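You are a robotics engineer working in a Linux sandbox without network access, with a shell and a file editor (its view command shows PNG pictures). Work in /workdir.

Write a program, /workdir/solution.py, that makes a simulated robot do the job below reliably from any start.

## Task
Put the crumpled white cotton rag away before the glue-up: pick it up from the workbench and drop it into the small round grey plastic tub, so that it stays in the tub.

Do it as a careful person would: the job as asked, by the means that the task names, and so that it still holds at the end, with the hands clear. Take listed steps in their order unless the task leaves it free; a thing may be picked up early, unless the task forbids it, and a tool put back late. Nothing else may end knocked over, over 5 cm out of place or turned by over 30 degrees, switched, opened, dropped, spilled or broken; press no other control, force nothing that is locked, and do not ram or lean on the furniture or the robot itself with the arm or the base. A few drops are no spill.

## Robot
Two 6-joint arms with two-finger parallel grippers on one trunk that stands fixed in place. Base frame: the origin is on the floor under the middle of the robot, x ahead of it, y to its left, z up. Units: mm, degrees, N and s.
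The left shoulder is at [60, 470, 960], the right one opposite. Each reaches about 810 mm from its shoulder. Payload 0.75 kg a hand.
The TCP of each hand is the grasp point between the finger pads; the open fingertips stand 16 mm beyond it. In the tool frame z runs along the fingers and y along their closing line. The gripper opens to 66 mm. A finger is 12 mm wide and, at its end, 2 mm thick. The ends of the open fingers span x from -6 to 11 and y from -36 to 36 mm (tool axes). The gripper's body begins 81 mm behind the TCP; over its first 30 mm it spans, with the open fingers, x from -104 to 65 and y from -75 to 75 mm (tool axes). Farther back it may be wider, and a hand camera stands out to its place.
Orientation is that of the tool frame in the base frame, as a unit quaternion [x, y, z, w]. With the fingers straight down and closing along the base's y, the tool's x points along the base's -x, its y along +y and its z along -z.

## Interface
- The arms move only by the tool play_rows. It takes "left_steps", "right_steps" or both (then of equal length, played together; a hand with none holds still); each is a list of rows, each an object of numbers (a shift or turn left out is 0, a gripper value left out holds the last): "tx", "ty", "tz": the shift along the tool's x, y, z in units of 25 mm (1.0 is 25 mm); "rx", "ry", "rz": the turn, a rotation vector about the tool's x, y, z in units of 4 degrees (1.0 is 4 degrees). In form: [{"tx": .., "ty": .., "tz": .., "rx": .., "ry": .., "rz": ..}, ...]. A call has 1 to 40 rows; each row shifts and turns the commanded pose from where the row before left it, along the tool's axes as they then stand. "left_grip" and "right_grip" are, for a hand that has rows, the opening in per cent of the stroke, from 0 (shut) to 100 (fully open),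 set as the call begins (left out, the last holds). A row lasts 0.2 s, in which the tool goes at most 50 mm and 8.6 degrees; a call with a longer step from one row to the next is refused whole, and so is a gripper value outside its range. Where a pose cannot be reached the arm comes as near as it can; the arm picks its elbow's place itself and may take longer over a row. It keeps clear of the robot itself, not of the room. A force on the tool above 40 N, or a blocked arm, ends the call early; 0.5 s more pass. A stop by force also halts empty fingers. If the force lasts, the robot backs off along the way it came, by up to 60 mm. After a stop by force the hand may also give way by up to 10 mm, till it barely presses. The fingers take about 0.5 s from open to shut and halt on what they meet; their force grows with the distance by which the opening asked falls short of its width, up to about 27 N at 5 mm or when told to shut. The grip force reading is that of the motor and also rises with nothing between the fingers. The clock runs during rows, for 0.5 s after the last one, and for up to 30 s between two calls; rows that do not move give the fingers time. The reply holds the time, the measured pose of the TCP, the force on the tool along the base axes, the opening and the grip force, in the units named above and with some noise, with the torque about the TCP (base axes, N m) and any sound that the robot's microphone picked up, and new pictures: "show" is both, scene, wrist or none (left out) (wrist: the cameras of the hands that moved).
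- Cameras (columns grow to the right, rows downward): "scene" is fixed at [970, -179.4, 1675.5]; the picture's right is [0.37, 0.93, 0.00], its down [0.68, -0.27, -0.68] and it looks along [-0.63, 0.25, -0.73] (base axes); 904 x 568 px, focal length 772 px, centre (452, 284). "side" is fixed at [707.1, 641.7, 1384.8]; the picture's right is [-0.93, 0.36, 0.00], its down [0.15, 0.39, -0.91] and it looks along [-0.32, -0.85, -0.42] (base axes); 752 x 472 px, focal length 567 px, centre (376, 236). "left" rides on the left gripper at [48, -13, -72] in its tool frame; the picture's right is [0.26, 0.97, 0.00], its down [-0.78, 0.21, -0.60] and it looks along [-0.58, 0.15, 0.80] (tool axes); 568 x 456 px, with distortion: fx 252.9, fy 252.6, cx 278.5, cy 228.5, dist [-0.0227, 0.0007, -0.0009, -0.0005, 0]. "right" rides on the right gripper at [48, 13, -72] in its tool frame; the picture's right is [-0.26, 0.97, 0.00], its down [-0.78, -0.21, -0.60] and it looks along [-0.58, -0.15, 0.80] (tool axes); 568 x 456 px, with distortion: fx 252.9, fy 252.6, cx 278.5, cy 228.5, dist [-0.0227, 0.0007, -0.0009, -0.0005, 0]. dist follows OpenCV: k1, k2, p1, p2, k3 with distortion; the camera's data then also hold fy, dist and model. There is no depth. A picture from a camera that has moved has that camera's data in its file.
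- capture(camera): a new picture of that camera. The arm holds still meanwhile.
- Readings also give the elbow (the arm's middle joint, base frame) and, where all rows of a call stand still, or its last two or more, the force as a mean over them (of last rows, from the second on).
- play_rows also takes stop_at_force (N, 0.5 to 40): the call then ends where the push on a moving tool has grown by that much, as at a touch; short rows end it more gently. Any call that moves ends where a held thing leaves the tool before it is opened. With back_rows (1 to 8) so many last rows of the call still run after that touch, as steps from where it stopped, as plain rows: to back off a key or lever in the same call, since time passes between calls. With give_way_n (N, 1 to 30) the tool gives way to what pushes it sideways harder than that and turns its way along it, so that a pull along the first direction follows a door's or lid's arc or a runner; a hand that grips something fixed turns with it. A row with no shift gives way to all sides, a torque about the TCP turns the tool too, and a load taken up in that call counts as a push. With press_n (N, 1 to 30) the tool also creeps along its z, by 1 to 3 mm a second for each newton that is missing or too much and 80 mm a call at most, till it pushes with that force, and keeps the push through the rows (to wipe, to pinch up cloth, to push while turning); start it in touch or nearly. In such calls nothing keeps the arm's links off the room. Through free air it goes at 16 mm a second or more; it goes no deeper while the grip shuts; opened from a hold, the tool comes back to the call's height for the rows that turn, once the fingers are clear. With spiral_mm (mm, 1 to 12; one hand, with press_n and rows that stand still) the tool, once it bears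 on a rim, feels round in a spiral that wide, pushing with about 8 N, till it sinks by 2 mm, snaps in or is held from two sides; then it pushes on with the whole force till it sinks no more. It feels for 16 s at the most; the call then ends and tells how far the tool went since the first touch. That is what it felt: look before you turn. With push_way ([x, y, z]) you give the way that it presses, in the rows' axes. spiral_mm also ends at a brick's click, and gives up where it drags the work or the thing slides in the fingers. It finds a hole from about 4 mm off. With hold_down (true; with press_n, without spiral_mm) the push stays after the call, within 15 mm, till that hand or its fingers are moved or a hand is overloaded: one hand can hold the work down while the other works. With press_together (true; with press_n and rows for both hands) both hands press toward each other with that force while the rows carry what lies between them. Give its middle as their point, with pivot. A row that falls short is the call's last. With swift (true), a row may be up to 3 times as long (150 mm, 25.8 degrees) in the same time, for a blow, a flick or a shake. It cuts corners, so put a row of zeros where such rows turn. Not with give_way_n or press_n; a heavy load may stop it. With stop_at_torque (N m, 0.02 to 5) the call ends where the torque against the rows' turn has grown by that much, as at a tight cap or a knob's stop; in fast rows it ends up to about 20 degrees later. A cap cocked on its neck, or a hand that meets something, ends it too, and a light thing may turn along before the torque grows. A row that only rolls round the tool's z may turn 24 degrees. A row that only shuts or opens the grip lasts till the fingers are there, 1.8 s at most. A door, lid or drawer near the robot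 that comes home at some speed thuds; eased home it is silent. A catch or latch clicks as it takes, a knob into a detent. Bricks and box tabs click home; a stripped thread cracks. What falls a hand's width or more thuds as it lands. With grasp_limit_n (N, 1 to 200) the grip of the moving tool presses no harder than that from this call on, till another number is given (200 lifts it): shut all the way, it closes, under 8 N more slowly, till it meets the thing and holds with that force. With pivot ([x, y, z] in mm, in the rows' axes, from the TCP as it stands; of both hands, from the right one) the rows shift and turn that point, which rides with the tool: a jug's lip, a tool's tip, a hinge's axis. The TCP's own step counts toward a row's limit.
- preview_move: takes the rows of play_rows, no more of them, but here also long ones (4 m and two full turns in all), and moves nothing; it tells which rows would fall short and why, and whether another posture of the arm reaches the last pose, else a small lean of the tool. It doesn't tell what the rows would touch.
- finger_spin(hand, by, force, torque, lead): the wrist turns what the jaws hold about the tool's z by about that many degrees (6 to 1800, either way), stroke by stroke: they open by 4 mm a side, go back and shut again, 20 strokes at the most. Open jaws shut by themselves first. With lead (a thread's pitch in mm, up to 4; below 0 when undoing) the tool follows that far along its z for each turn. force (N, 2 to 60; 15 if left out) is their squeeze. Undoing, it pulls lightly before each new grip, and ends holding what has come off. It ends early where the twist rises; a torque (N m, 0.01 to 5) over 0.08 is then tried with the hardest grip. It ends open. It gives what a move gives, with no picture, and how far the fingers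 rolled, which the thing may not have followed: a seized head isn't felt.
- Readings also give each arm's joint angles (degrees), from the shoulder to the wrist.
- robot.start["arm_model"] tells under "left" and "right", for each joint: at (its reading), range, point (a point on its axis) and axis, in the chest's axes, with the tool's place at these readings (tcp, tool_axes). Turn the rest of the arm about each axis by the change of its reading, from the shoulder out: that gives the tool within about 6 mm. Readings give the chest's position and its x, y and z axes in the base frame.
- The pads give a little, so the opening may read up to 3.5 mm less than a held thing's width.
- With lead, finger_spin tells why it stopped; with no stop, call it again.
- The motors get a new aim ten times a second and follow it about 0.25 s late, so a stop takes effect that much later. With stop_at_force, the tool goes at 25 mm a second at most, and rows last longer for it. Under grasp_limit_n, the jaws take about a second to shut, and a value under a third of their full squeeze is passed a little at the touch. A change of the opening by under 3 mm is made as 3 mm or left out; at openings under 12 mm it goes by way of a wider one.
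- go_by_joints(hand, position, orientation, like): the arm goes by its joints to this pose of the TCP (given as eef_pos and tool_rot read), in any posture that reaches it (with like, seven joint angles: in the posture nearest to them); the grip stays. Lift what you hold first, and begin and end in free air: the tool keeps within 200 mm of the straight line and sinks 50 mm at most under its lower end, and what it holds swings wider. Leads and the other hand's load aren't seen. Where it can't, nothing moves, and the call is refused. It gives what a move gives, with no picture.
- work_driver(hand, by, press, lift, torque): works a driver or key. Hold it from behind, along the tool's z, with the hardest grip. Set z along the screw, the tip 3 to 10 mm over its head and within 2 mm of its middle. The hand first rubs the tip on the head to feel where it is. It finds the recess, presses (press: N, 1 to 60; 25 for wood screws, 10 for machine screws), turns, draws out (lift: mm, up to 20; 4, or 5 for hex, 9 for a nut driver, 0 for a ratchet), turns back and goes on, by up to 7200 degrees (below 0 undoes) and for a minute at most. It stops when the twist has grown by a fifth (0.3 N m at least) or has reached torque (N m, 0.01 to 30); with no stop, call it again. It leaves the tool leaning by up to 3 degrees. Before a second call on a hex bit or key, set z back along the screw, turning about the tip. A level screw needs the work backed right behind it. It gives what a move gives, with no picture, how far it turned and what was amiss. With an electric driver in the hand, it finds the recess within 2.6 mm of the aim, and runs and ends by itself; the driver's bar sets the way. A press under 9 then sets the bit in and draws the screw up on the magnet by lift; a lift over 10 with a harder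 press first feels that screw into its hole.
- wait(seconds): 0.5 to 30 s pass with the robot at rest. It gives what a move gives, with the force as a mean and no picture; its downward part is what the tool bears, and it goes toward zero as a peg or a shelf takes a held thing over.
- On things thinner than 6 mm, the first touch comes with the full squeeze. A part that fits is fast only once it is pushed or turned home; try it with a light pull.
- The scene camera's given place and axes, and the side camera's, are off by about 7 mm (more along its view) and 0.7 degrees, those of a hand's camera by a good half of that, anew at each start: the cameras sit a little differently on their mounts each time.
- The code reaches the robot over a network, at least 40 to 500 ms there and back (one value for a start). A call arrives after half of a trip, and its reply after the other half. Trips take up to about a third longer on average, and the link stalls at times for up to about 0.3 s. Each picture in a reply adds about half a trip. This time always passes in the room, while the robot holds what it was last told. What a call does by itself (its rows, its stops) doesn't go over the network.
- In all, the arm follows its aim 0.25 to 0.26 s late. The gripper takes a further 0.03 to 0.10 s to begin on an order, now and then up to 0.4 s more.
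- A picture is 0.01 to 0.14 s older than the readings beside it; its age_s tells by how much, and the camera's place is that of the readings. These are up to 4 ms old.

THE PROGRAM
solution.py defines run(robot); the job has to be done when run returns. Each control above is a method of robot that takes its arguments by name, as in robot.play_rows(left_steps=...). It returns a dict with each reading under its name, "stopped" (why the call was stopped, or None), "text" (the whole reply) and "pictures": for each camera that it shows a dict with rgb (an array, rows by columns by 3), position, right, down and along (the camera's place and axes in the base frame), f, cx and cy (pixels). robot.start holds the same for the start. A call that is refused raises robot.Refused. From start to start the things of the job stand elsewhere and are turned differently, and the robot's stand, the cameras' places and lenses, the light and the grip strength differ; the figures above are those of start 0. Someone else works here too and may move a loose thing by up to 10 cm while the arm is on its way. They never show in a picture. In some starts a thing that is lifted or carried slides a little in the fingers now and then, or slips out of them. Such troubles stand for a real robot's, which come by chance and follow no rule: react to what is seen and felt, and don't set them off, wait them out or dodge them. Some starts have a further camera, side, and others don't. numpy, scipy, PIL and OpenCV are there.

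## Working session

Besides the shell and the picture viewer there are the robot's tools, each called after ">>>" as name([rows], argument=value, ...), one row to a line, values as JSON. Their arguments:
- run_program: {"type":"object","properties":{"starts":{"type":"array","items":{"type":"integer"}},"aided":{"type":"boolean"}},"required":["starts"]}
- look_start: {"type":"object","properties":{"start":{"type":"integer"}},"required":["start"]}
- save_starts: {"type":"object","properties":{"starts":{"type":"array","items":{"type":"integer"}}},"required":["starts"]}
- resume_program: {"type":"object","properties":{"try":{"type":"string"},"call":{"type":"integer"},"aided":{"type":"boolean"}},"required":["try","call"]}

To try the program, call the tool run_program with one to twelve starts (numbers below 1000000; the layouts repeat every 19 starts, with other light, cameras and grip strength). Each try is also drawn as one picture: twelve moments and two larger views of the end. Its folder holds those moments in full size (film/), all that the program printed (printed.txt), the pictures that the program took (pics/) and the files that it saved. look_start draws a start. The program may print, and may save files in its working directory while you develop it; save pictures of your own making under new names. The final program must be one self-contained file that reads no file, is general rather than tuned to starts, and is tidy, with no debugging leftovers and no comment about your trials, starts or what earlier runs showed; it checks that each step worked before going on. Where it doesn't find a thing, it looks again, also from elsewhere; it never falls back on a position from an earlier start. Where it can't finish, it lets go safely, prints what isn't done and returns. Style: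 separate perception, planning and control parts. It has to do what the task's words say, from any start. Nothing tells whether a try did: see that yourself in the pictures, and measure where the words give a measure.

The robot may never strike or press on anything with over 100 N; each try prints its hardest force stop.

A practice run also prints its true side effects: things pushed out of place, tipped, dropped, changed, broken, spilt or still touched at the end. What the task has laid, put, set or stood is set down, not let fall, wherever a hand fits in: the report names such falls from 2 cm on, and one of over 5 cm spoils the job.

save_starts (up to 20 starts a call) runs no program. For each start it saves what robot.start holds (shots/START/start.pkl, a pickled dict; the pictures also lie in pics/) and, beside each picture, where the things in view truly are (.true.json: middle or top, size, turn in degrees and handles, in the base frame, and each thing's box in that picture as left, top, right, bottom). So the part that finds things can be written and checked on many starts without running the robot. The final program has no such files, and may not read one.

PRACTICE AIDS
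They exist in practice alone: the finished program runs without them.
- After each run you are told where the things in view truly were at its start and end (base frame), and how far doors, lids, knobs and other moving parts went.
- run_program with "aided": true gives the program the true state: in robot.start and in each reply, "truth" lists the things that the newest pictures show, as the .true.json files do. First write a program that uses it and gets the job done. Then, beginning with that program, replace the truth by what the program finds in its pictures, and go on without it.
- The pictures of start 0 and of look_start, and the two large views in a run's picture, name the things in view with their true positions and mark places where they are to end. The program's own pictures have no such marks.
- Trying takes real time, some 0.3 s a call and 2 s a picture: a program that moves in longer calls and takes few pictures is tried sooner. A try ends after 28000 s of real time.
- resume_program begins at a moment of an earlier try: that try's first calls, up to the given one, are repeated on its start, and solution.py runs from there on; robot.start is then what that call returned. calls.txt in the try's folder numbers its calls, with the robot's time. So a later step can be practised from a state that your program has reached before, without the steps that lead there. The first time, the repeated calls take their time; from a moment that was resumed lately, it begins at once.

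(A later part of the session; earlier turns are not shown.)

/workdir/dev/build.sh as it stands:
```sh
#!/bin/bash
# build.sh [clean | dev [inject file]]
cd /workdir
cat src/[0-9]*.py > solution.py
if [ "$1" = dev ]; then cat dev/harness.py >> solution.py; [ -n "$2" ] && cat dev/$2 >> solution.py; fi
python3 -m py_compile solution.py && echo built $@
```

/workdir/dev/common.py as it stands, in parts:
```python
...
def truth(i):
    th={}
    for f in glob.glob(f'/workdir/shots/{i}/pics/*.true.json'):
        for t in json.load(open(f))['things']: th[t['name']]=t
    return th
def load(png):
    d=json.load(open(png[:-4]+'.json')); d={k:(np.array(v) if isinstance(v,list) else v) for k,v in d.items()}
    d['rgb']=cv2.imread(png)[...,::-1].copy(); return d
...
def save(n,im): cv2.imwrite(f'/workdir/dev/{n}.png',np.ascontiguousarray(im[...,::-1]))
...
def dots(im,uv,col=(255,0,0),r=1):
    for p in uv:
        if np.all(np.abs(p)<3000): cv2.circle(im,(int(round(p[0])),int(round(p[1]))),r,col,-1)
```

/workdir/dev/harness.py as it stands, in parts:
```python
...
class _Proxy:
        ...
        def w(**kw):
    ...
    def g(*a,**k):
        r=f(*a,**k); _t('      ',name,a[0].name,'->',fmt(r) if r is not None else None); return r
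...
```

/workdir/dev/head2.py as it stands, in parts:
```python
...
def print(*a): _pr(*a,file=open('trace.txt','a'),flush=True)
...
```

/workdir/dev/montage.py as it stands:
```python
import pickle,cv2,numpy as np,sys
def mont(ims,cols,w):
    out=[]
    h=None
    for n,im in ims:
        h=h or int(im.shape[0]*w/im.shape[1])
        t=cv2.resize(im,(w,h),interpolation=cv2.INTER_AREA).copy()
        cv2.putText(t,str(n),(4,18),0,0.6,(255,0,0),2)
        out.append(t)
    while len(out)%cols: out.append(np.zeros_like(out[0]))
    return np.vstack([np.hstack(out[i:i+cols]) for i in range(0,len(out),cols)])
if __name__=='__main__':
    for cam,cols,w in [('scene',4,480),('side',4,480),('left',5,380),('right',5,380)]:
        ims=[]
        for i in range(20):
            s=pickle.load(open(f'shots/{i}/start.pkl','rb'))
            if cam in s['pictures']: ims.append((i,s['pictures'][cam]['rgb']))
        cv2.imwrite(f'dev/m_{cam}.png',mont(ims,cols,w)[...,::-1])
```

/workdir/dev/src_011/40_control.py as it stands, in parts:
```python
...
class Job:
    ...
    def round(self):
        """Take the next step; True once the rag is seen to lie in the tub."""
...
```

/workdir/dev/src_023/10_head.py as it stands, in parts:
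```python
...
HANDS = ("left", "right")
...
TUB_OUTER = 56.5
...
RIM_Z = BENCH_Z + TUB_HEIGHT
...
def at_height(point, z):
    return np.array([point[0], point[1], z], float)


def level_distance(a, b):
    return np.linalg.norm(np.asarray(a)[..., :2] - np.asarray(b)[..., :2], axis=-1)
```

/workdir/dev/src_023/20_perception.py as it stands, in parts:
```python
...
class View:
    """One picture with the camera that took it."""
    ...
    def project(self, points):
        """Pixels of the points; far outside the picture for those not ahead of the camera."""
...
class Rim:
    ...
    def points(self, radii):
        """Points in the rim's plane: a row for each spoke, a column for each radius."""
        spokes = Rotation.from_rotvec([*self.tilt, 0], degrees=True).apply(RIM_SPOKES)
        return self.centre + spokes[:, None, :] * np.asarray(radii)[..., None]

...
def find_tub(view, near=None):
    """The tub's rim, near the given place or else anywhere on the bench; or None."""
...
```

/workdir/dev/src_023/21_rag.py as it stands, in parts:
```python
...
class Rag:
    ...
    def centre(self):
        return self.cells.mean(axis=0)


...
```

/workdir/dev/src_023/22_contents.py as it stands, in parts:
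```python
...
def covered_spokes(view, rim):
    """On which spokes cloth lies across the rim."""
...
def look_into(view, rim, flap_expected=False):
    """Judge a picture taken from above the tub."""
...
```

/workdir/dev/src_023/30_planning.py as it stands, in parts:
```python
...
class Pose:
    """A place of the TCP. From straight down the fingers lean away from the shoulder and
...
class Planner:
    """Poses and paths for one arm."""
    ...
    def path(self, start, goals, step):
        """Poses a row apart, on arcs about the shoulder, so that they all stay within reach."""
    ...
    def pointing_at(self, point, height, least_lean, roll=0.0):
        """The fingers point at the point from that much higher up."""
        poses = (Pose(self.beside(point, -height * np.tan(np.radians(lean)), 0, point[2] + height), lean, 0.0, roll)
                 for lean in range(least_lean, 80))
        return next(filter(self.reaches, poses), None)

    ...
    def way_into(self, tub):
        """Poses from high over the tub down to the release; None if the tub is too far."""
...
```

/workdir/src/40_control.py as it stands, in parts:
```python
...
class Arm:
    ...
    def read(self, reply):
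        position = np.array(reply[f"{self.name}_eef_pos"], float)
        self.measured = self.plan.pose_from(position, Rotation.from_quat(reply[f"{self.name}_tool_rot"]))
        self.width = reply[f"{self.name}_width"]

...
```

>>> run_program(starts=[305,115,58,324,343,362,381,400,419,438,310,329], aided=true)

```text
start 305: the program ran to its end; ended at 76 s after 45 calls; force stops 0; side effects: none; picture: runs/025_start305/film.png
truly, at the start (base frame, mm): cotton rag middle [734.0, 167.0, 910.0], its own corners [[817.0, 148.0, 901.0], [710.0, 106.0, 901.0], [675.0, 113.0, 903.0], [701.0, 203.0, 901.0]], 44% lying open; duct end cap middle [513.0, -15.0, 933.0], turned -80.0 degrees
truly, at the end (base frame, mm): cotton rag middle [572.0, -59.0, 923.0], its own corners [[592.0, -98.0, 905.0], [529.0, -94.0, 910.0], [531.0, -93.0, 914.0], [547.0, -25.0, 931.0]], 25% lying open; duct end cap middle [565.0, -58.0, 933.0], turned -80.0 degrees
The rag lies in the tub.

start 115: the program ran to its end; ended at 77 s after 40 calls; force stops 0; side effects: none; picture: runs/025_start115/film.png
truly, at the start (base frame, mm): cotton rag middle [734.0, 167.0, 910.0], its own corners [[817.0, 148.0, 901.0], [710.0, 105.0, 901.0], [675.0, 112.0, 903.0], [701.0, 203.0, 901.0]], 44% lying open; duct end cap middle [513.0, -15.0, 933.0], turned -80.0 degrees
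truly, at the end (base frame, mm): cotton rag middle [459.0, 32.0, 919.0], its own corners [[466.0, -24.0, 905.0], [433.0, -3.0, 905.0], [408.0, 8.0, 913.0], [443.0, 72.0, 912.0]], 28% lying open; duct end cap middle [457.0, 23.0, 933.0], turned -80.0 degrees
The rag lies in the tub.

start 58: the program ran to its end; ended at 60 s after 32 calls; force stops 0; side effects: none; picture: runs/025_start58/film.png
truly, at the start (base frame, mm): cotton rag middle [734.0, 167.0, 910.0], its own corners [[817.0, 148.0, 901.0], [710.0, 105.0, 901.0], [675.0, 112.0, 903.0], [701.0, 203.0, 901.0]], 44% lying open; duct end cap middle [513.0, -15.0, 933.0], turned -80.0 degrees
truly, at the end (base frame, mm): cotton rag middle [507.0, -11.0, 917.0], its own corners [[505.0, -58.0, 905.0], [476.0, -47.0, 909.0], [473.0, -46.0, 936.0], [495.0, 33.0, 920.0]], 28% lying open; duct end cap middle [513.0, -15.0, 933.0], turned -80.0 degrees
The rag lies in the tub.

start 324: the program ran to its end; ended at 68 s after 33 calls; force stops 0; side effects: none; picture: runs/025_start324/film.png
truly, at the start (base frame, mm): cotton rag middle [734.0, 167.0, 910.0], its own corners [[817.0, 148.0, 901.0], [710.0, 105.0, 901.0], [675.0, 112.0, 903.0], [701.0, 203.0, 901.0]], 44% lying open; duct end cap middle [513.0, -15.0, 933.0], turned -80.0 degrees
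truly, at the end (base frame, mm): cotton rag middle [508.0, -8.0, 918.0], its own corners [[500.0, -48.0, 905.0], [469.0, -35.0, 905.0], [469.0, -40.0, 940.0], [498.0, 34.0, 917.0]], 28% lying open; duct end cap middle [513.0, -15.0, 933.0], turned -80.0 degrees
The rag lies in the tub.

start 343: the program ran to its end; ended at 73 s after 35 calls; force stops 0; side effects: none; picture: runs/025_start343/film.png
truly, at the start (base frame, mm): cotton rag middle [734.0, 167.0, 910.0], its own corners [[817.0, 148.0, 901.0], [710.0, 106.0, 901.0], [675.0, 113.0, 903.0], [701.0, 203.0, 901.0]], 44% lying open; duct end cap middle [513.0, -15.0, 933.0], turned -80.0 degrees
truly, at the end (base frame, mm): cotton rag middle [505.0, -10.0, 922.0], its own corners [[503.0, -57.0, 905.0], [473.0, -44.0, 910.0], [473.0, -46.0, 942.0], [493.0, 33.0, 944.0]], 28% lying open; duct end cap middle [513.0, -15.0, 933.0], turned -80.0 degrees
The rag lies in the tub.

start 362: the program ran to its end; ended at 65 s after 32 calls; force stops 0; side effects: none; picture: runs/025_start362/film.png
truly, at the start (base frame, mm): cotton rag middle [734.0, 167.0, 910.0], its own corners [[817.0, 148.0, 901.0], [710.0, 106.0, 901.0], [675.0, 113.0, 903.0], [701.0, 203.0, 901.0]], 44% lying open; duct end cap middle [513.0, -15.0, 933.0], turned -80.0 degrees
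truly, at the end (base frame, mm): cotton rag middle [504.0, -11.0, 923.0], its own corners [[560.0, -23.0, 905.0], [468.0, -37.0, 910.0], [467.0, -35.0, 939.0], [506.0, 36.0, 920.0]], 25% lying open; duct end cap middle [513.0, -15.0, 933.0], turned -80.0 degrees
The rag lies in the tub.

start 381: the program ran to its end; ended at 66 s after 32 calls; force stops 0; side effects: none; picture: runs/025_start381/film.png
truly, at the start (base frame, mm): cotton rag middle [734.0, 167.0, 910.0], its own corners [[817.0, 148.0, 901.0], [710.0, 106.0, 901.0], [675.0, 113.0, 903.0], [701.0, 203.0, 901.0]], 44% lying open; duct end cap middle [513.0, -15.0, 933.0], turned -80.0 degrees; glue brush middle [650.0, -570.0, 993.0], turned 179.0 degrees; beech tenon middle [638.0, -456.0, 906.0], turned -46.0 degrees; beech tenon middle [638.0, -496.0, 906.0], turned 12.0 degrees; beech tenon middle [638.0, -423.0, 906.0], turned 93.0 degrees; beech tenon middle [638.0, -529.0, 906.0], turned -27.0 degrees; brush tin middle [650.0, -590.0, 945.0], turned -180.0 degrees
truly, at the end (base frame, mm): cotton rag middle [512.0, -9.0, 918.0], its own corners [[512.0, -60.0, 905.0], [478.0, -44.0, 905.0], [466.0, -37.0, 919.0], [489.0, 28.0, 914.0]], 28% lying open; duct end cap middle [513.0, -15.0, 933.0], turned -80.0 degrees; glue brush middle [650.0, -570.0, 993.0], turned 179.0 degrees; beech tenon middle [638.0, -456.0, 906.0], turned -46.0 degrees; beech tenon middle [638.0, -496.0, 906.0], turned 12.0 degrees; beech tenon middle [638.0, -423.0, 906.0], turned 93.0 degrees; beech tenon middle [638.0, -529.0, 906.0], turned -27.0 degrees; brush tin middle [650.0, -590.0, 945.0], turned -180.0 degrees
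The rag lies in the tub.

start 400: the program ran to its end; ended at 61 s after 33 calls; force stops 0; side effects: none; picture: runs/025_start400/film.png
truly, at the start (base frame, mm): cotton rag middle [734.0, 167.0, 910.0], its own corners [[817.0, 148.0, 901.0], [710.0, 105.0, 901.0], [675.0, 112.0, 903.0], [701.0, 203.0, 901.0]], 44% lying open; duct end cap middle [513.0, -15.0, 933.0], turned -80.0 degrees
truly, at the end (base frame, mm): cotton rag middle [513.0, -11.0, 921.0], its own corners [[564.0, -20.0, 915.0], [485.0, -44.0, 905.0], [464.0, -31.0, 914.0], [523.0, 33.0, 909.0]], 26% lying open; duct end cap middle [513.0, -15.0, 933.0], turned -80.0 degrees
The rag lies in the tub.

start 419: the program ran to its end; ended at 63 s after 32 calls; force stops 0; side effects: none; picture: runs/025_start419/film.png
truly, at the start (base frame, mm): cotton rag middle [734.0, 167.0, 910.0], its own corners [[817.0, 148.0, 901.0], [710.0, 105.0, 901.0], [675.0, 112.0, 903.0], [701.0, 203.0, 901.0]], 44% lying open; duct end cap middle [513.0, -15.0, 933.0], turned -80.0 degrees
truly, at the end (base frame, mm): cotton rag middle [513.0, -11.0, 921.0], its own corners [[553.0, -40.0, 906.0], [494.0, -48.0, 908.0], [466.0, -34.0, 910.0], [519.0, 33.0, 909.0]], 24% lying open; duct end cap middle [513.0, -15.0, 933.0], turned -80.0 degrees
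The rag lies in the tub.

start 438: the program ran to its end; ended at 62 s after 32 calls; force stops 0; side effects: none; picture: runs/025_start438/film.png
truly, at the start (base frame, mm): cotton rag middle [734.0, 167.0, 910.0], its own corners [[817.0, 148.0, 901.0], [710.0, 105.0, 901.0], [675.0, 112.0, 903.0], [701.0, 203.0, 901.0]], 44% lying open; duct end cap middle [513.0, -15.0, 933.0], turned -80.0 degrees
truly, at the end (base frame, mm): cotton rag middle [512.0, -11.0, 917.0], its own corners [[498.0, -57.0, 905.0], [485.0, -45.0, 905.0], [466.0, -38.0, 919.0], [503.0, 35.0, 910.0]], 29% lying open; duct end cap middle [513.0, -15.0, 933.0], turned -80.0 degrees
The rag lies in the tub.

start 310: the program ran to its end; ended at 65 s after 35 calls; force stops 0; side effects: none; picture: runs/025_start310/film.png
truly, at the start (base frame, mm): cotton rag middle [684.0, 67.0, 910.0], its own corners [[767.0, 48.0, 901.0], [660.0, 6.0, 901.0], [625.0, 13.0, 903.0], [651.0, 103.0, 901.0]], 44% lying open; duct end cap middle [583.0, -62.0, 933.0], turned -98.0 degrees
truly, at the end (base frame, mm): cotton rag middle [595.0, -56.0, 923.0], its own corners [[627.0, -74.0, 906.0], [553.0, -56.0, 906.0], [545.0, -95.0, 912.0], [579.0, -32.0, 956.0]], 28% lying open; duct end cap middle [583.0, -62.0, 933.0], turned -98.0 degrees
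The rag lies in the tub.

start 329: the program ran to its end; ended at 111 s after 52 calls; force stops 0; side effects: none; picture: runs/025_start329/film.png
truly, at the start (base frame, mm): cotton rag middle [684.0, 67.0, 910.0], its own corners [[767.0, 48.0, 901.0], [660.0, 6.0, 901.0], [625.0, 13.0, 903.0], [651.0, 103.0, 901.0]], 44% lying open; duct end cap middle [583.0, -62.0, 933.0], turned -98.0 degrees
truly, at the end (base frame, mm): cotton rag middle [582.0, -56.0, 924.0], its own corners [[594.0, -100.0, 905.0], [580.0, -84.0, 907.0], [567.0, -85.0, 905.0], [558.0, -35.0, 905.0]], 24% lying open; duct end cap middle [584.0, -63.0, 933.0], turned -98.0 degrees
The rag lies in the tub.
```

```bash
cd /workdir/dev; python3 sumry.py '025*'; for s in 305 115; do echo == $s; grep -A1 -E " cap " ../runs/025_start$s/trace.txt | grep -v "^--" | sed -E 's/TRUE rag.*tub (\[[^]]*\]).*/TUB \1/' | cut -c1-120 | head -44; done; python3 - <<'EOF'
import re,glob,numpy as np
for d in sorted(glob.glob('/workdir/runs/025*')):
    L=open(d+'/trace.txt').read().split('\n'); out=[]; prev=None
    for i,l in enumerate(L):
        if ' cap ' in l and 'find_tub' in L[i+1]:
            m=re.search(r'-> \[(.*?)\]',L[i+1]); c=np.array([float(x) for x in m.group(1).split()]) if m else None
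            if 'aim/close_look' in l: prev=c; cam=l.split()[1]
            elif l.split()[2].endswith('/aim') and l.split()[1]==cam: out.append(None if c is None else round(float(np.linalg.norm((c-prev)[:2])),1))
    print(d[-8:],out)
EOF
```

```text
025_start115 F 31 []
      tub [457  23] d 9 z 919 top 945.0 far corner (51, 913) folds 0.26 
025_start305 F 30 []
      tub [565 -58] d 7 z 923 top 952.0 far corner (51, 910) folds 0.26 
025_start310 F 32 []
      tub [583 -62] d 13 z 923 top 956.0 far corner (50, 912) folds 0.25 
025_start324 F 30 []
      tub [513 -15] d 9 z 918 top 960.0 far corner (51, 940) folds 0.23 
025_start329 F 33 []
      tub [583 -62] d 14 z 942 top 979.0 far corner (71, 929) folds 0.32 OVER -49
         pinch r r 34 z 0 [34, 0, 90] w 1.6
      tub [584 -63] d 7 z 924 top 948.0 far corner (38, 905) folds 0.29 
025_start343 F 30 []
      tub [513 -15] d 9 z 922 top 966.0 far corner (52, 944) folds 0.18 
025_start362 F 29 []
      tub [513 -15] d 10 z 923 top 966.0 far corner (51, 920) folds 0.17 
025_start381 F 29 []
      tub [513 -15] d 6 z 918 top 954.0 far corner (52, 919) folds 0.17 
025_start400 F 31 []
      tub [513 -15] d 4 z 921 top 953.0 far corner (52, 914) folds 0.23 
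025_start419 F 30 []
      tub [513 -15] d 4 z 921 top 958.0 far corner (51, 910) folds 0.26 
025_start438 F 32 []
      tub [513 -15] d 4 z 917 top 945.0 far corner (52, 919) folds 0.18 
025_start58 F 30 []
      tub [513 -15] d 7 z 917 top 956.0 far corner (51, 936) folds 0.18 
== 305
   cap scene search_tub/views_from_everywhere TUB [513.0, -15.0]
       find_tub scene -> [506.  -8. 965.] tilt [-0.1  0. ] seen 0.79
   cap scene search_rag/views_from_everywhere TUB [513.0, -15.0]
       find_tub scene -> [506.  -8. 965.] tilt [-0.1  0. ] seen 0.79
   cap left pick_from_bench/aim/close_look_at_tub TUB [524.0, -24.0]
       find_tub left -> [511. -20. 969.] tilt [-0.5 -0.9] seen 0.92
   cap scene pick_from_bench/aim TUB [565.0, -58.0]
       find_tub scene -> [559. -52. 965.] tilt [-0.1 -0. ] seen 0.78
   cap side pick_from_bench/aim TUB [565.0, -58.0]
       find_tub side -> [552. -64. 966.] tilt [-0.1  0.2] seen 0.75
   cap right pick_from_bench/aim TUB [565.0, -58.0]
       find_tub right -> [555. -52. 944.] tilt [1.7 1.5] seen 0.89
   cap left pick_from_bench/aim TUB [565.0, -58.0]
       find_tub left -> [567. -68. 968.] tilt [-0.5 -2. ] seen 0.82
   cap left pick_from_bench/aim/close_look_at_tub TUB [565.0, -58.0]
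       find_tub left -> [566. -67. 968.] tilt [-0.5 -1.9] seen 0.83
   cap left pick_from_bench/aim/close_look_at_tub TUB [565.0, -58.0]
       find_tub left -> [563. -63. 967.] tilt [-0.3 -1.2] seen 0.97
   cap scene pick_from_bench/aim TUB [565.0, -58.0]
       find_tub scene -> [559. -53. 965.] tilt [-0. -0.] seen 0.56
   cap side pick_from_bench/aim TUB [565.0, -58.0]
       find_tub side -> [552. -64. 966.] tilt [-0.1  0.2] seen 0.74
   cap right pick_from_bench/aim TUB [565.0, -58.0]
       find_tub right -> [553. -52. 945.] tilt [1.6 1.8] seen 0.89
   cap left pick_from_bench/aim TUB [565.0, -58.0]
       find_tub left -> [563. -64. 969.] tilt [-0.6 -0.9] seen 0.96
   cap scene pick_from_bench/close_look_at_rag/follow_tub TUB [565.0, -58.0]
       find_tub scene -> [561. -49. 965.] tilt [-0.1  0. ] seen 0.89
   cap left pick_from_bench/close_look_at_rag TUB [565.0, -58.0]
       find_tub left -> None
   cap scene put_in_tub/follow_tub TUB [565.0, -58.0]
       find_tub scene -> [561. -49. 965.] tilt [-0.1  0. ] seen 0.93
   cap right put_in_tub TUB [565.0, -58.0]
       find_tub right -> [554. -50. 947.] tilt [2.  1.4] seen 0.90
   cap scene put_in_tub/follow_tub TUB [565.0, -58.0]
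       find_tub scene -> [561. -49. 965.] tilt [-0.1  0. ] seen 0.83
   cap scene inspect/follow_tub TUB [565.0, -58.0]
       find_tub scene -> [561. -49. 965.] tilt [-0.1  0. ] seen 0.79
   cap right inspect/close_look_at_tub TUB [565.0, -58.0]
       find_tub right -> [569. -58. 946.] tilt [ 2.7 -1.4] seen 1.00
== 115
   cap scene search_tub/views_from_everywhere TUB [513.0, -15.0]
       find_tub scene -> [521. -12. 965.] tilt [0.  0.1] seen 0.99
   cap scene search_rag/views_from_everywhere TUB [513.0, -15.0]
       find_tub scene -> [521. -12. 965.] tilt [0.  0.1] seen 0.99
   cap left pick_from_bench/aim/close_look_at_tub TUB [463.0, 19.0]
       find_tub left -> [485.   2. 960.] tilt [-0.5  3.3] seen 0.70
   cap left pick_from_bench/aim/close_look_at_tub TUB [457.0, 23.0]
       find_tub left -> [458.  18. 969.] tilt [-0.7 -2.3] seen 0.87
   cap left pick_from_bench/aim/close_look_at_tub TUB [457.0, 23.0]
       find_tub left -> [458.  18. 970.] tilt [-0.7 -1.9] seen 0.94
   cap scene pick_from_bench/aim TUB [457.0, 23.0]
       find_tub scene -> [466.  26. 965.] tilt [0.  0.1] seen 0.93
   cap side pick_from_bench/aim TUB [457.0, 23.0]
       find_tub side -> None
   cap right pick_from_bench/aim TUB [457.0, 23.0]
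       find_tub right -> [446.  18. 963.] tilt [1.5 1.9] seen 0.75
   cap left pick_from_bench/aim TUB [457.0, 23.0]
       find_tub left -> [458.  18. 970.] tilt [-0.9 -1.8] seen 0.95
   cap scene pick_from_bench/close_look_at_rag/follow_tub TUB [457.0, 23.0]
       find_tub scene -> [465.  26. 965.] tilt [0.  0.1] seen 0.99
   cap left pick_from_bench/close_look_at_rag TUB [457.0, 23.0]
       find_tub left -> None
   cap scene put_in_tub/follow_tub TUB [457.0, 23.0]
       find_tub scene -> [465.  26. 965.] tilt [-0.   0.1] seen 0.73
   cap right put_in_tub TUB [457.0, 23.0]
       find_tub right -> [444.  14. 963.] tilt [0.5 2.7] seen 0.92
   cap scene put_in_tub/follow_tub TUB [457.0, 23.0]
       find_tub scene -> [466.  26. 965.] tilt [0.  0.1] seen 0.99
   cap scene inspect/follow_tub TUB [457.0, 23.0]
       find_tub scene -> [465.  26. 965.] tilt [0.  0.1] seen 0.89
   cap left inspect/close_look_at_tub TUB [457.0, 23.0]
       find_tub left -> [462.   7. 968.] tilt [ 2.1 -1.5] seen 0.99
start115 [0.0]
start305 [73.8, 1.0]
start310 [5.7]
start324 [1.0]
start329 [3.6, 1.0]
start343 [1.0]
start362 [1.4]
start381 [1.4]
start400 [0.0]
start419 [5.4]
start438 [5.0]
_start58 [0.0]
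```

```bash
cd /workdir/dev; cat > t_far.py <<'EOF'
from common import *
exec(''.join(open(f).read() for f in sorted(glob.glob('/workdir/src/[123]*.py'))))
P=Planner('left'); R=Planner('right')
for r in range(700,830,10):
    t=at_height(P.shoulder+r*np.array([.7,-.714,0]),RIM_Z); w=P.way_into(t)
    print(r,t.round(),w and (w[-1].lean,round(w[-1].position[2]-RIM_Z)),P.pointing_at(t,80,42) and P.pointing_at(t,80,42).lean, P.pointing_at(t,140,42) and P.pointing_at(t,140,42).lean, 'right', (R.way_into(t) or [Pose(0)])[-1].lean)
for i in range(19):
    th=truth(i); t=np.array(th['duct end cap']['centre']); g=np.array(th['cotton rag']['centre'])
    print(i,t[:2],round(level_distance(t,P.shoulder)),g[:2],round(level_distance(g,P.shoulder)),round(level_distance(g,t)))
EOF
python3 t_far.py; cd /workdir/runs; python3 - <<'EOF'
import re,glob,numpy as np
for d in sorted(glob.glob('0*/trace.txt')):
    first=None
    for l in open(d):
        if 'pinch/grip' in l: break
        m=re.search(r'TRUE rag \[(.*?)\] top \S+ tub \[(.*?)\]',l)
        if m:
            v=np.r_[eval(m.group(1))[:2],eval(m.group(2))]
            if first is None: first=v
            last=v
    if first is not None and np.abs(last-first).max()>5: print(d,int(d.split('start')[1].split('/')[0])%19,last-first)
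EOF
```

```text
700 [550. -30. 965.] (47, 12) 42 42 right 35
710 [557. -37. 965.] (50, 12) 42 42 right 36
720 [564. -44. 965.] (53, 14) 42 42 right 36
730 [571. -51. 965.] (56, 17) 42 42 right 36
740 [578. -58. 965.] (59, 20) 44 42 right 36
750 [585. -66. 965.] (62, 23) 45 42 right 36
760 [592. -73. 965.] (65, 26) 47 43 right 37
770 [599. -80. 965.] (68, 29) 49 44 right 37
780 [606. -87. 965.] None 50 45 right 38
790 [613. -94. 965.] None 52 47 right 38
800 [ 620. -101.  965.] None 53 48 right 39
810 [ 627. -108.  965.] None 54 49 right 39
820 [ 634. -115.  965.] None 56 50 right 40
0 [ 464. -127.] 721 [684. 117.] 717 329
1 [513. -15.] 664 [734. 167.] 739 286
2 [ 450. -104.] 694 [684. 117.] 717 322
3 [515. -73.] 708 [684. 117.] 717 254
4 [ 425. -146.] 716 [684. 117.] 717 369
5 [ 503. -101.] 723 [734. 167.] 739 354
6 [583. -62.] 746 [684.  67.] 743 164
7 [ 437. -113.] 694 [684. 167.] 694 373
8 [469. -97.] 699 [684. 117.] 717 303
9 [508.  -5.] 653 [734. 167.] 739 284
10 [531. -47.] 699 [734. 167.] 739 295
11 [463. -32.] 644 [684. 217.] 673 333
12 [468. -50.] 661 [684. 117.] 717 273
13 [ 501. -116.] 733 [734. 167.] 739 367
14 [397. -52.] 621 [684. 167.] 694 361
15 [ 446. -104.] 692 [684. 167.] 694 361
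16 [ 408. -145.] 707 [684.  67.] 743 348
17 [539. -76.] 726 [684. 217.] 673 327
18 [487.  39.] 607 [684. 117.] 717 212
012_start115/trace.txt 1 [ 0.  0.  6. 97.]
022_start58/trace.txt 1 [  0.   0. -29. -61.]
023_start58/trace.txt 1 [ 0.  0. 39. 61.]
025_start115/trace.txt 1 [  0.   0. -56.  38.]
025_start305/trace.txt 1 [  0.   0.  52. -43.]
```

```bash
cd /workdir; cp -r src dev/src_025; dev/build.sh clean; awk 'length>120' solution.py | wc -l; grep -cE "open\(|pickle|truth|_inject|HARNESS" solution.py; md5sum solution.py; tail -15 solution.py
```

```text
built clean
0
0
d419c39b311b14a91985816043526de2  solution.py
                    print(f"Setback: {setback}.")


def run(robot):
    job = Job(robot)
    try:
        job.work()
        if job.contents.overhang is None:
            report = "The rag lies in the tub."
        else:
            report = "Not quite done: part of the rag still lies over the tub's rim."
    except Hopeless as reason:
        report = f"Not done: the rag is not known to be in the tub, as {reason}."
    job.withdraw()
    print(report)
```

>>> run_program(starts=[501,502,503,504,505,506,507,508,509,510,511,512], aided=false)

```text
start 501: the program ran to its end; ended at 65 s after 31 calls; force stops 0; side effects: none; picture: runs/026_start501/film.png
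truly, at the start (base frame, mm): cotton rag middle [684.0, 167.0, 910.0], its own corners [[767.0, 148.0, 901.0], [660.0, 105.0, 901.0], [625.0, 112.0, 903.0], [651.0, 203.0, 901.0]], 44% lying open; duct end cap middle [437.0, -113.0, 933.0], turned -30.0 degrees; tape measure middle [600.0, -250.0, 933.0], turned -140.0 degrees
truly, at the end (base frame, mm): cotton rag middle [436.0, -110.0, 930.0], its own corners [[464.0, -151.0, 909.0], [387.0, -96.0, 959.0], [389.0, -132.0, 949.0], [423.0, -99.0, 946.0]], 27% lying open; duct end cap middle [437.0, -113.0, 933.0], turned -30.0 degrees; tape measure middle [600.0, -250.0, 933.0], turned -140.0 degrees
The rag lies in the tub.

start 502: the program ran to its end; ended at 64 s after 31 calls; force stops 0; side effects: none; picture: runs/026_start502/film.png
truly, at the start (base frame, mm): cotton rag middle [684.0, 117.0, 910.0], its own corners [[767.0, 98.0, 901.0], [660.0, 56.0, 901.0], [625.0, 63.0, 903.0], [651.0, 153.0, 901.0]], 44% lying open; duct end cap middle [469.0, -97.0, 933.0], turned -160.0 degrees; tape measure middle [600.0, -300.0, 933.0], turned -140.0 degrees
truly, at the end (base frame, mm): cotton rag middle [471.0, -90.0, 919.0], its own corners [[458.0, -122.0, 905.0], [429.0, -110.0, 905.0], [420.0, -104.0, 933.0], [473.0, -47.0, 919.0]], 29% lying open; duct end cap middle [469.0, -97.0, 933.0], turned -160.0 degrees; tape measure middle [600.0, -300.0, 933.0], turned -140.0 degrees
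The rag lies in the tub.

start 503: the program ran to its end; ended at 65 s after 32 calls; force stops 0; side effects: none; picture: runs/026_start503/film.png
truly, at the start (base frame, mm): cotton rag middle [734.0, 167.0, 910.0], its own corners [[817.0, 148.0, 901.0], [710.0, 106.0, 901.0], [675.0, 113.0, 903.0], [701.0, 203.0, 901.0]], 44% lying open; duct end cap middle [508.0, -5.0, 933.0], turned 105.0 degrees; glue brush middle [650.0, -570.0, 993.0], turned 179.0 degrees; beech tenon middle [638.0, -456.0, 906.0], turned -46.0 degrees; beech tenon middle [638.0, -496.0, 906.0], turned 12.0 degrees; beech tenon middle [638.0, -423.0, 906.0], turned 93.0 degrees; beech tenon middle [638.0, -529.0, 906.0], turned -27.0 degrees; brush tin middle [650.0, -590.0, 945.0], turned -180.0 degrees
truly, at the end (base frame, mm): cotton rag middle [511.0, 4.0, 919.0], its own corners [[524.0, -50.0, 905.0], [491.0, -32.0, 906.0], [460.0, -23.0, 912.0], [494.0, 42.0, 907.0]], 27% lying open; duct end cap middle [508.0, -5.0, 933.0], turned 105.0 degrees; glue brush middle [650.0, -570.0, 993.0], turned 179.0 degrees; beech tenon middle [638.0, -456.0, 906.0], turned -46.0 degrees; beech tenon middle [638.0, -496.0, 906.0], turned 12.0 degrees; beech tenon middle [638.0, -423.0, 906.0], turned 93.0 degrees; beech tenon middle [638.0, -529.0, 906.0], turned -27.0 degrees; brush tin middle [650.0, -590.0, 945.0], turned -180.0 degrees
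The rag lies in the tub.

start 504: the program ran to its end; ended at 68 s after 34 calls; force stops 0; side effects: none; picture: runs/026_start504/film.png
truly, at the start (base frame, mm): cotton rag middle [734.0, 167.0, 910.0], its own corners [[817.0, 148.0, 901.0], [710.0, 105.0, 901.0], [675.0, 112.0, 903.0], [701.0, 203.0, 901.0]], 44% lying open; duct end cap middle [531.0, -47.0, 933.0], turned 157.0 degrees
truly, at the end (base frame, mm): cotton rag middle [526.0, -46.0, 919.0], its own corners [[512.0, -9.0, 905.0], [496.0, -79.0, 905.0], [480.0, -53.0, 928.0], [500.0, -25.0, 908.0]], 27% lying open; duct end cap middle [531.0, -47.0, 933.0], turned 156.0 degrees
The rag lies in the tub.

start 505: the program ran to its end; ended at 271 s after 116 calls; force stops 0; side effects: none; picture: runs/026_start505/film.png
truly, at the start (base frame, mm): cotton rag middle [684.0, 217.0, 910.0], its own corners [[767.0, 198.0, 901.0], [660.0, 156.0, 901.0], [625.0, 163.0, 903.0], [651.0, 253.0, 901.0]], 44% lying open; duct end cap middle [463.0, -32.0, 933.0], turned -91.0 degrees; glue brush middle [600.0, -520.0, 993.0], turned 179.0 degrees; brush tin middle [600.0, -540.0, 945.0], turned -180.0 degrees; beech tenon middle [588.0, -479.0, 906.0], turned -27.0 degrees; beech tenon middle [588.0, -446.0, 906.0], turned 12.0 degrees; beech tenon middle [588.0, -406.0, 906.0], turned -46.0 degrees; beech tenon middle [588.0, -373.0, 906.0], turned 93.0 degrees; glue bottle cap middle [600.0, -745.0, 1053.0], turned -110.0 degrees; glue dish middle [605.0, -645.0, 916.0], turned 180.0 degrees
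truly, at the end (base frame, mm): cotton rag middle [466.0, -45.0, 923.0], its own corners [[419.0, 2.0, 928.0], [497.0, -62.0, 910.0], [458.0, 0.0, 916.0], [434.0, -66.0, 911.0]], 27% lying open; duct end cap middle [455.0, -36.0, 933.0], turned -91.0 degrees; glue brush middle [600.0, -520.0, 993.0], turned 179.0 degrees; brush tin middle [600.0, -540.0, 945.0], turned -180.0 degrees; beech tenon middle [588.0, -479.0, 906.0], turned -27.0 degrees; beech tenon middle [588.0, -446.0, 906.0], turned 12.0 degrees; beech tenon middle [588.0, -406.0, 906.0], turned -46.0 degrees; beech tenon middle [588.0, -373.0, 906.0], turned 93.0 degrees; glue bottle cap middle [600.0, -745.0, 1053.0], turned -110.0 degrees; glue dish middle [605.0, -645.0, 916.0], turned 180.0 degrees; glue bottle middle [600.0, -745.0, 979.0], turned -110.0 degrees
Setback: the fingers came up empty.
The rag lies in the tub.

start 506: the program ran to its end; ended at 65 s after 32 calls; force stops 0; side effects: none; picture: runs/026_start506/film.png
truly, at the start (base frame, mm): cotton rag middle [684.0, 117.0, 910.0], its own corners [[767.0, 98.0, 901.0], [660.0, 55.0, 901.0], [625.0, 62.0, 903.0], [651.0, 153.0, 901.0]], 44% lying open; duct end cap middle [468.0, -50.0, 933.0], turned 87.0 degrees; tape measure middle [600.0, -300.0, 933.0], turned -140.0 degrees
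truly, at the end (base frame, mm): cotton rag middle [469.0, -43.0, 920.0], its own corners [[511.0, -37.0, 912.0], [436.0, -73.0, 905.0], [417.0, -60.0, 914.0], [456.0, 1.0, 945.0]], 28% lying open; duct end cap middle [468.0, -50.0, 933.0], turned 87.0 degrees; tape measure middle [600.0, -300.0, 933.0], turned -140.0 degrees
The rag lies in the tub.

start 507: the program ran to its end; ended at 66 s after 33 calls; force stops 0; side effects: none; picture: runs/026_start507/film.png
truly, at the start (base frame, mm): cotton rag middle [734.0, 167.0, 910.0], its own corners [[817.0, 148.0, 901.0], [710.0, 106.0, 901.0], [675.0, 113.0, 903.0], [701.0, 203.0, 901.0]], 44% lying open; duct end cap middle [501.0, -116.0, 933.0], turned -178.0 degrees
truly, at the end (base frame, mm): cotton rag middle [504.0, -113.0, 921.0], its own corners [[515.0, -155.0, 905.0], [460.0, -144.0, 910.0], [461.0, -142.0, 911.0], [491.0, -68.0, 920.0]], 28% lying open; duct end cap middle [501.0, -116.0, 933.0], turned -178.0 degrees
The rag lies in the tub.

start 508: the program ran to its end; ended at 61 s after 32 calls; force stops 0; side effects: none; picture: runs/026_start508/film.png
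truly, at the start (base frame, mm): cotton rag middle [684.0, 167.0, 910.0], its own corners [[767.0, 148.0, 901.0], [660.0, 106.0, 901.0], [625.0, 113.0, 903.0], [651.0, 203.0, 901.0]], 44% lying open; duct end cap middle [397.0, -52.0, 933.0], turned -160.0 degrees; tape measure middle [600.0, -250.0, 933.0], turned -140.0 degrees
truly, at the end (base frame, mm): cotton rag middle [403.0, -43.0, 918.0], its own corners [[408.0, -98.0, 905.0], [354.0, -70.0, 905.0], [345.0, -50.0, 923.0], [389.0, 0.0, 923.0]], 28% lying open; duct end cap middle [397.0, -52.0, 933.0], turned -160.0 degrees; tape measure middle [600.0, -250.0, 933.0], turned -140.0 degrees
The rag lies in the tub.

start 509: the program ran to its end; ended at 63 s after 34 calls; force stops 0; side effects: none; picture: runs/026_start509/film.png
truly, at the start (base frame, mm): cotton rag middle [684.0, 167.0, 910.0], its own corners [[767.0, 148.0, 901.0], [660.0, 106.0, 901.0], [625.0, 113.0, 903.0], [651.0, 203.0, 901.0]], 44% lying open; duct end cap middle [446.0, -104.0, 933.0], turned 50.0 degrees; tape measure middle [600.0, -250.0, 933.0], turned -140.0 degrees
truly, at the end (base frame, mm): cotton rag middle [446.0, -98.0, 921.0], its own corners [[471.0, -149.0, 915.0], [417.0, -135.0, 905.0], [398.0, -122.0, 914.0], [432.0, -53.0, 950.0]], 28% lying open; duct end cap middle [446.0, -104.0, 933.0], turned 50.0 degrees; tape measure middle [600.0, -250.0, 933.0], turned -140.0 degrees
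The rag lies in the tub.

start 510: the program ran to its end; ended at 299 s after 162 calls; force stops 0; side effects: none; picture: runs/026_start510/film.png
truly, at the start (base frame, mm): cotton rag middle [684.0, 67.0, 910.0], its own corners [[767.0, 48.0, 901.0], [660.0, 5.0, 901.0], [625.0, 12.0, 903.0], [651.0, 103.0, 901.0]], 44% lying open; duct end cap middle [408.0, -145.0, 933.0], turned 39.0 degrees
truly, at the end (base frame, mm): cotton rag middle [412.0, -140.0, 921.0], its own corners [[454.0, -163.0, 918.0], [378.0, -125.0, 906.0], [437.0, -174.0, 906.0], [364.0, -127.0, 905.0]], 25% lying open; duct end cap middle [408.0, -144.0, 933.0], turned 39.0 degrees
Setback: the fingers came up empty.
Setback: the fingers came up empty.
Setback: the fingers came up empty.
Setback: the fingers came up empty.
Setback: the fingers came up empty.
The rag lies in the tub.

start 511: the program ran to its end; ended at 62 s after 32 calls; force stops 0; side effects: none; picture: runs/026_start511/film.png
truly, at the start (base frame, mm): cotton rag middle [684.0, 217.0, 910.0], its own corners [[767.0, 198.0, 901.0], [660.0, 156.0, 901.0], [625.0, 163.0, 903.0], [651.0, 253.0, 901.0]], 44% lying open; duct end cap middle [539.0, -76.0, 933.0], turned 85.0 degrees; tape measure middle [600.0, -200.0, 933.0], turned -140.0 degrees
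truly, at the end (base frame, mm): cotton rag middle [545.0, -72.0, 921.0], its own corners [[549.0, -122.0, 905.0], [553.0, -103.0, 905.0], [519.0, -103.0, 907.0], [541.0, -24.0, 936.0]], 27% lying open; duct end cap middle [539.0, -76.0, 933.0], turned 85.0 degrees; tape measure middle [600.0, -200.0, 933.0], turned -140.0 degrees
The rag lies in the tub.

start 512: the program ran to its end; ended at 57 s after 31 calls; force stops 0; side effects: none; picture: runs/026_start512/film.png
truly, at the start (base frame, mm): cotton rag middle [684.0, 117.0, 910.0], its own corners [[767.0, 98.0, 901.0], [660.0, 55.0, 901.0], [625.0, 62.0, 903.0], [651.0, 153.0, 901.0]], 44% lying open; duct end cap middle [487.0, 39.0, 933.0], turned 38.0 degrees; tape measure middle [600.0, -300.0, 933.0], turned -140.0 degrees
truly, at the end (base frame, mm): cotton rag middle [483.0, 37.0, 922.0], its own corners [[451.0, 63.0, 905.0], [435.0, 51.0, 937.0], [438.0, 48.0, 964.0], [497.0, 63.0, 931.0]], 26% lying open; duct end cap middle [487.0, 39.0, 933.0], turned 38.0 degrees; tape measure middle [600.0, -300.0, 933.0], turned -140.0 degrees
The rag lies in the tub.
```

View /workdir/runs/026_start505/film.png

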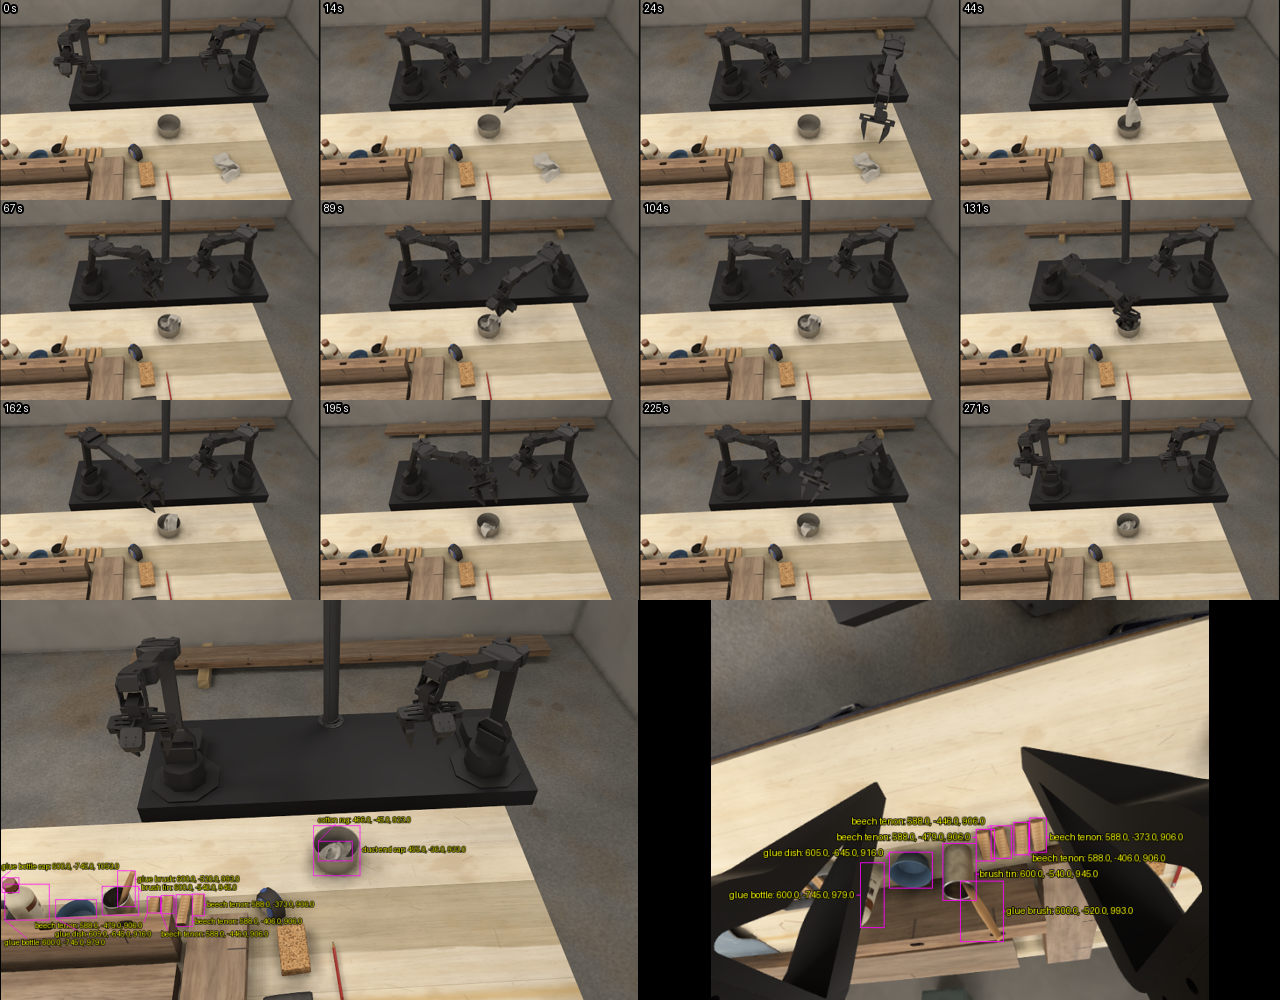

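```bash
cd /workdir/dev; cat > v_clean.py <<'EOF'
from common import *
exec(''.join(open(f).read() for f in sorted(glob.glob('/workdir/src/[12]*.py'))))
# v_clean.py run x y : hand pictures near the tub
d='/workdir/runs/'+sys.argv[1]+'/pics/'; t=np.array([float(sys.argv[2]),float(sys.argv[3]),965]); ims=[]
for f in sorted(glob.glob(d+'*.png')):
    c=f.split('_')[-1][:-4]
    if c not in HANDS or '000_' in f: continue
    p=load(f)
    if np.linalg.norm(p['position']-t)>330: continue
    v=View(c,p); rim=find_tub(v,t); im=p['rgb'].copy(); lab=os.path.basename(f)[:-4]
    if rim and p['position'][2]>1150:
        k=look_into(v,rim); lab+=' %.2f %s'%(k.folds,'OVER' if k.overhang is not None else '')
        dots(im,v.project(rim.points([TUB_OUTER+14]))[covered_spokes(v,rim),0],(255,0,0),2)
    print(lab,p['position'].round(),rim and rim.centre.round())
    ims.append((lab,cv2.resize(im[0:300,110:450],(425,375))))
save('a',mont(ims[:24],6,320))
EOF
python3 v_clean.py 026_start505 463 -32; cp a.png b.png; python3 v_clean.py 026_start510 408 -145
```

```text
006_left [ 386.   71. 1061.] [466. -26. 957.]
009_left [ 362.   85. 1057.] [467. -31. 953.]
014_left [ 362.   85. 1057.] [465. -29. 955.]
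019_left [ 531.  262. 1035.] None
042_right 0.12 OVER [ 430.  -66. 1213.] [461. -23. 965.]
046_left [ 353.   92. 1067.] [456. -16. 958.]
050_left [ 353.   92. 1067.] [456. -15. 960.]
066_right 0.12 OVER [ 426.  -64. 1216.] [462. -23. 965.]
069_right [ 348. -130. 1060.] [459. -32. 976.]
073_right [ 348. -130. 1060.] [459. -31. 976.]
091_right 0.26 OVER [ 428.  -66. 1213.] [457. -24. 966.]
093_right [ 344. -131. 1061.] [459. -30. 973.]
097_right [ 344. -131. 1060.] [459. -31. 973.]
114_right 0.14 OVER [ 425.  -64. 1213.] [451. -25. 967.]
118_left [ 344.   91. 1070.] [459. -35. 951.]
122_left [ 344.   91. 1069.] [456. -32. 955.]
139_right 0.21  [ 422.  -66. 1213.] [452. -26. 966.]
006_left [ 321.  -13. 1074.] [ 402. -143.  974.]
010_left [ 321.  -13. 1073.] [ 402. -144.  975.]
015_left [ 525.  137. 1036.] None
029_right 0.00  [ 395. -152. 1216.] [ 410. -153.  961.]
034_left [ 322.  -20. 1074.] [ 400. -144.  973.]
038_left [ 322.  -20. 1073.] [ 401. -144.  975.]
057_right 0.00  [ 394. -153. 1215.] [ 410. -154.  962.]
062_left [ 321.  -21. 1074.] [ 401. -144.  974.]
066_left [ 321.  -21. 1074.] [ 401. -144.  975.]
085_right 0.00  [ 395. -152. 1216.] [ 410. -153.  962.]
089_left [ 321.  -21. 1074.] [ 403. -146.  971.]
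093_left [ 321.  -20. 1073.] [ 401. -144.  975.]
111_right 0.00  [ 395. -152. 1215.] [ 410. -153.  961.]
115_left [ 321.  -21. 1073.] [ 401. -143.  972.]
119_left [ 321.  -21. 1072.] [ 401. -144.  975.]
142_right 0.18 OVER [ 395. -153. 1215.] [ 415. -151.  957.]
145_right [ 292. -246. 1071.] [ 410. -142.  963.]
149_right [ 291. -246. 1071.] [ 410. -142.  964.]
162_right 0.17 OVER [ 408. -144. 1203.] [ 414. -149.  962.]
165_right [ 291. -246. 1073.] [ 411. -141.  965.]
169_right [ 290. -247. 1072.] [ 410. -141.  965.]
184_right 0.33  [ 410. -144. 1202.] [ 411. -151.  963.]
```

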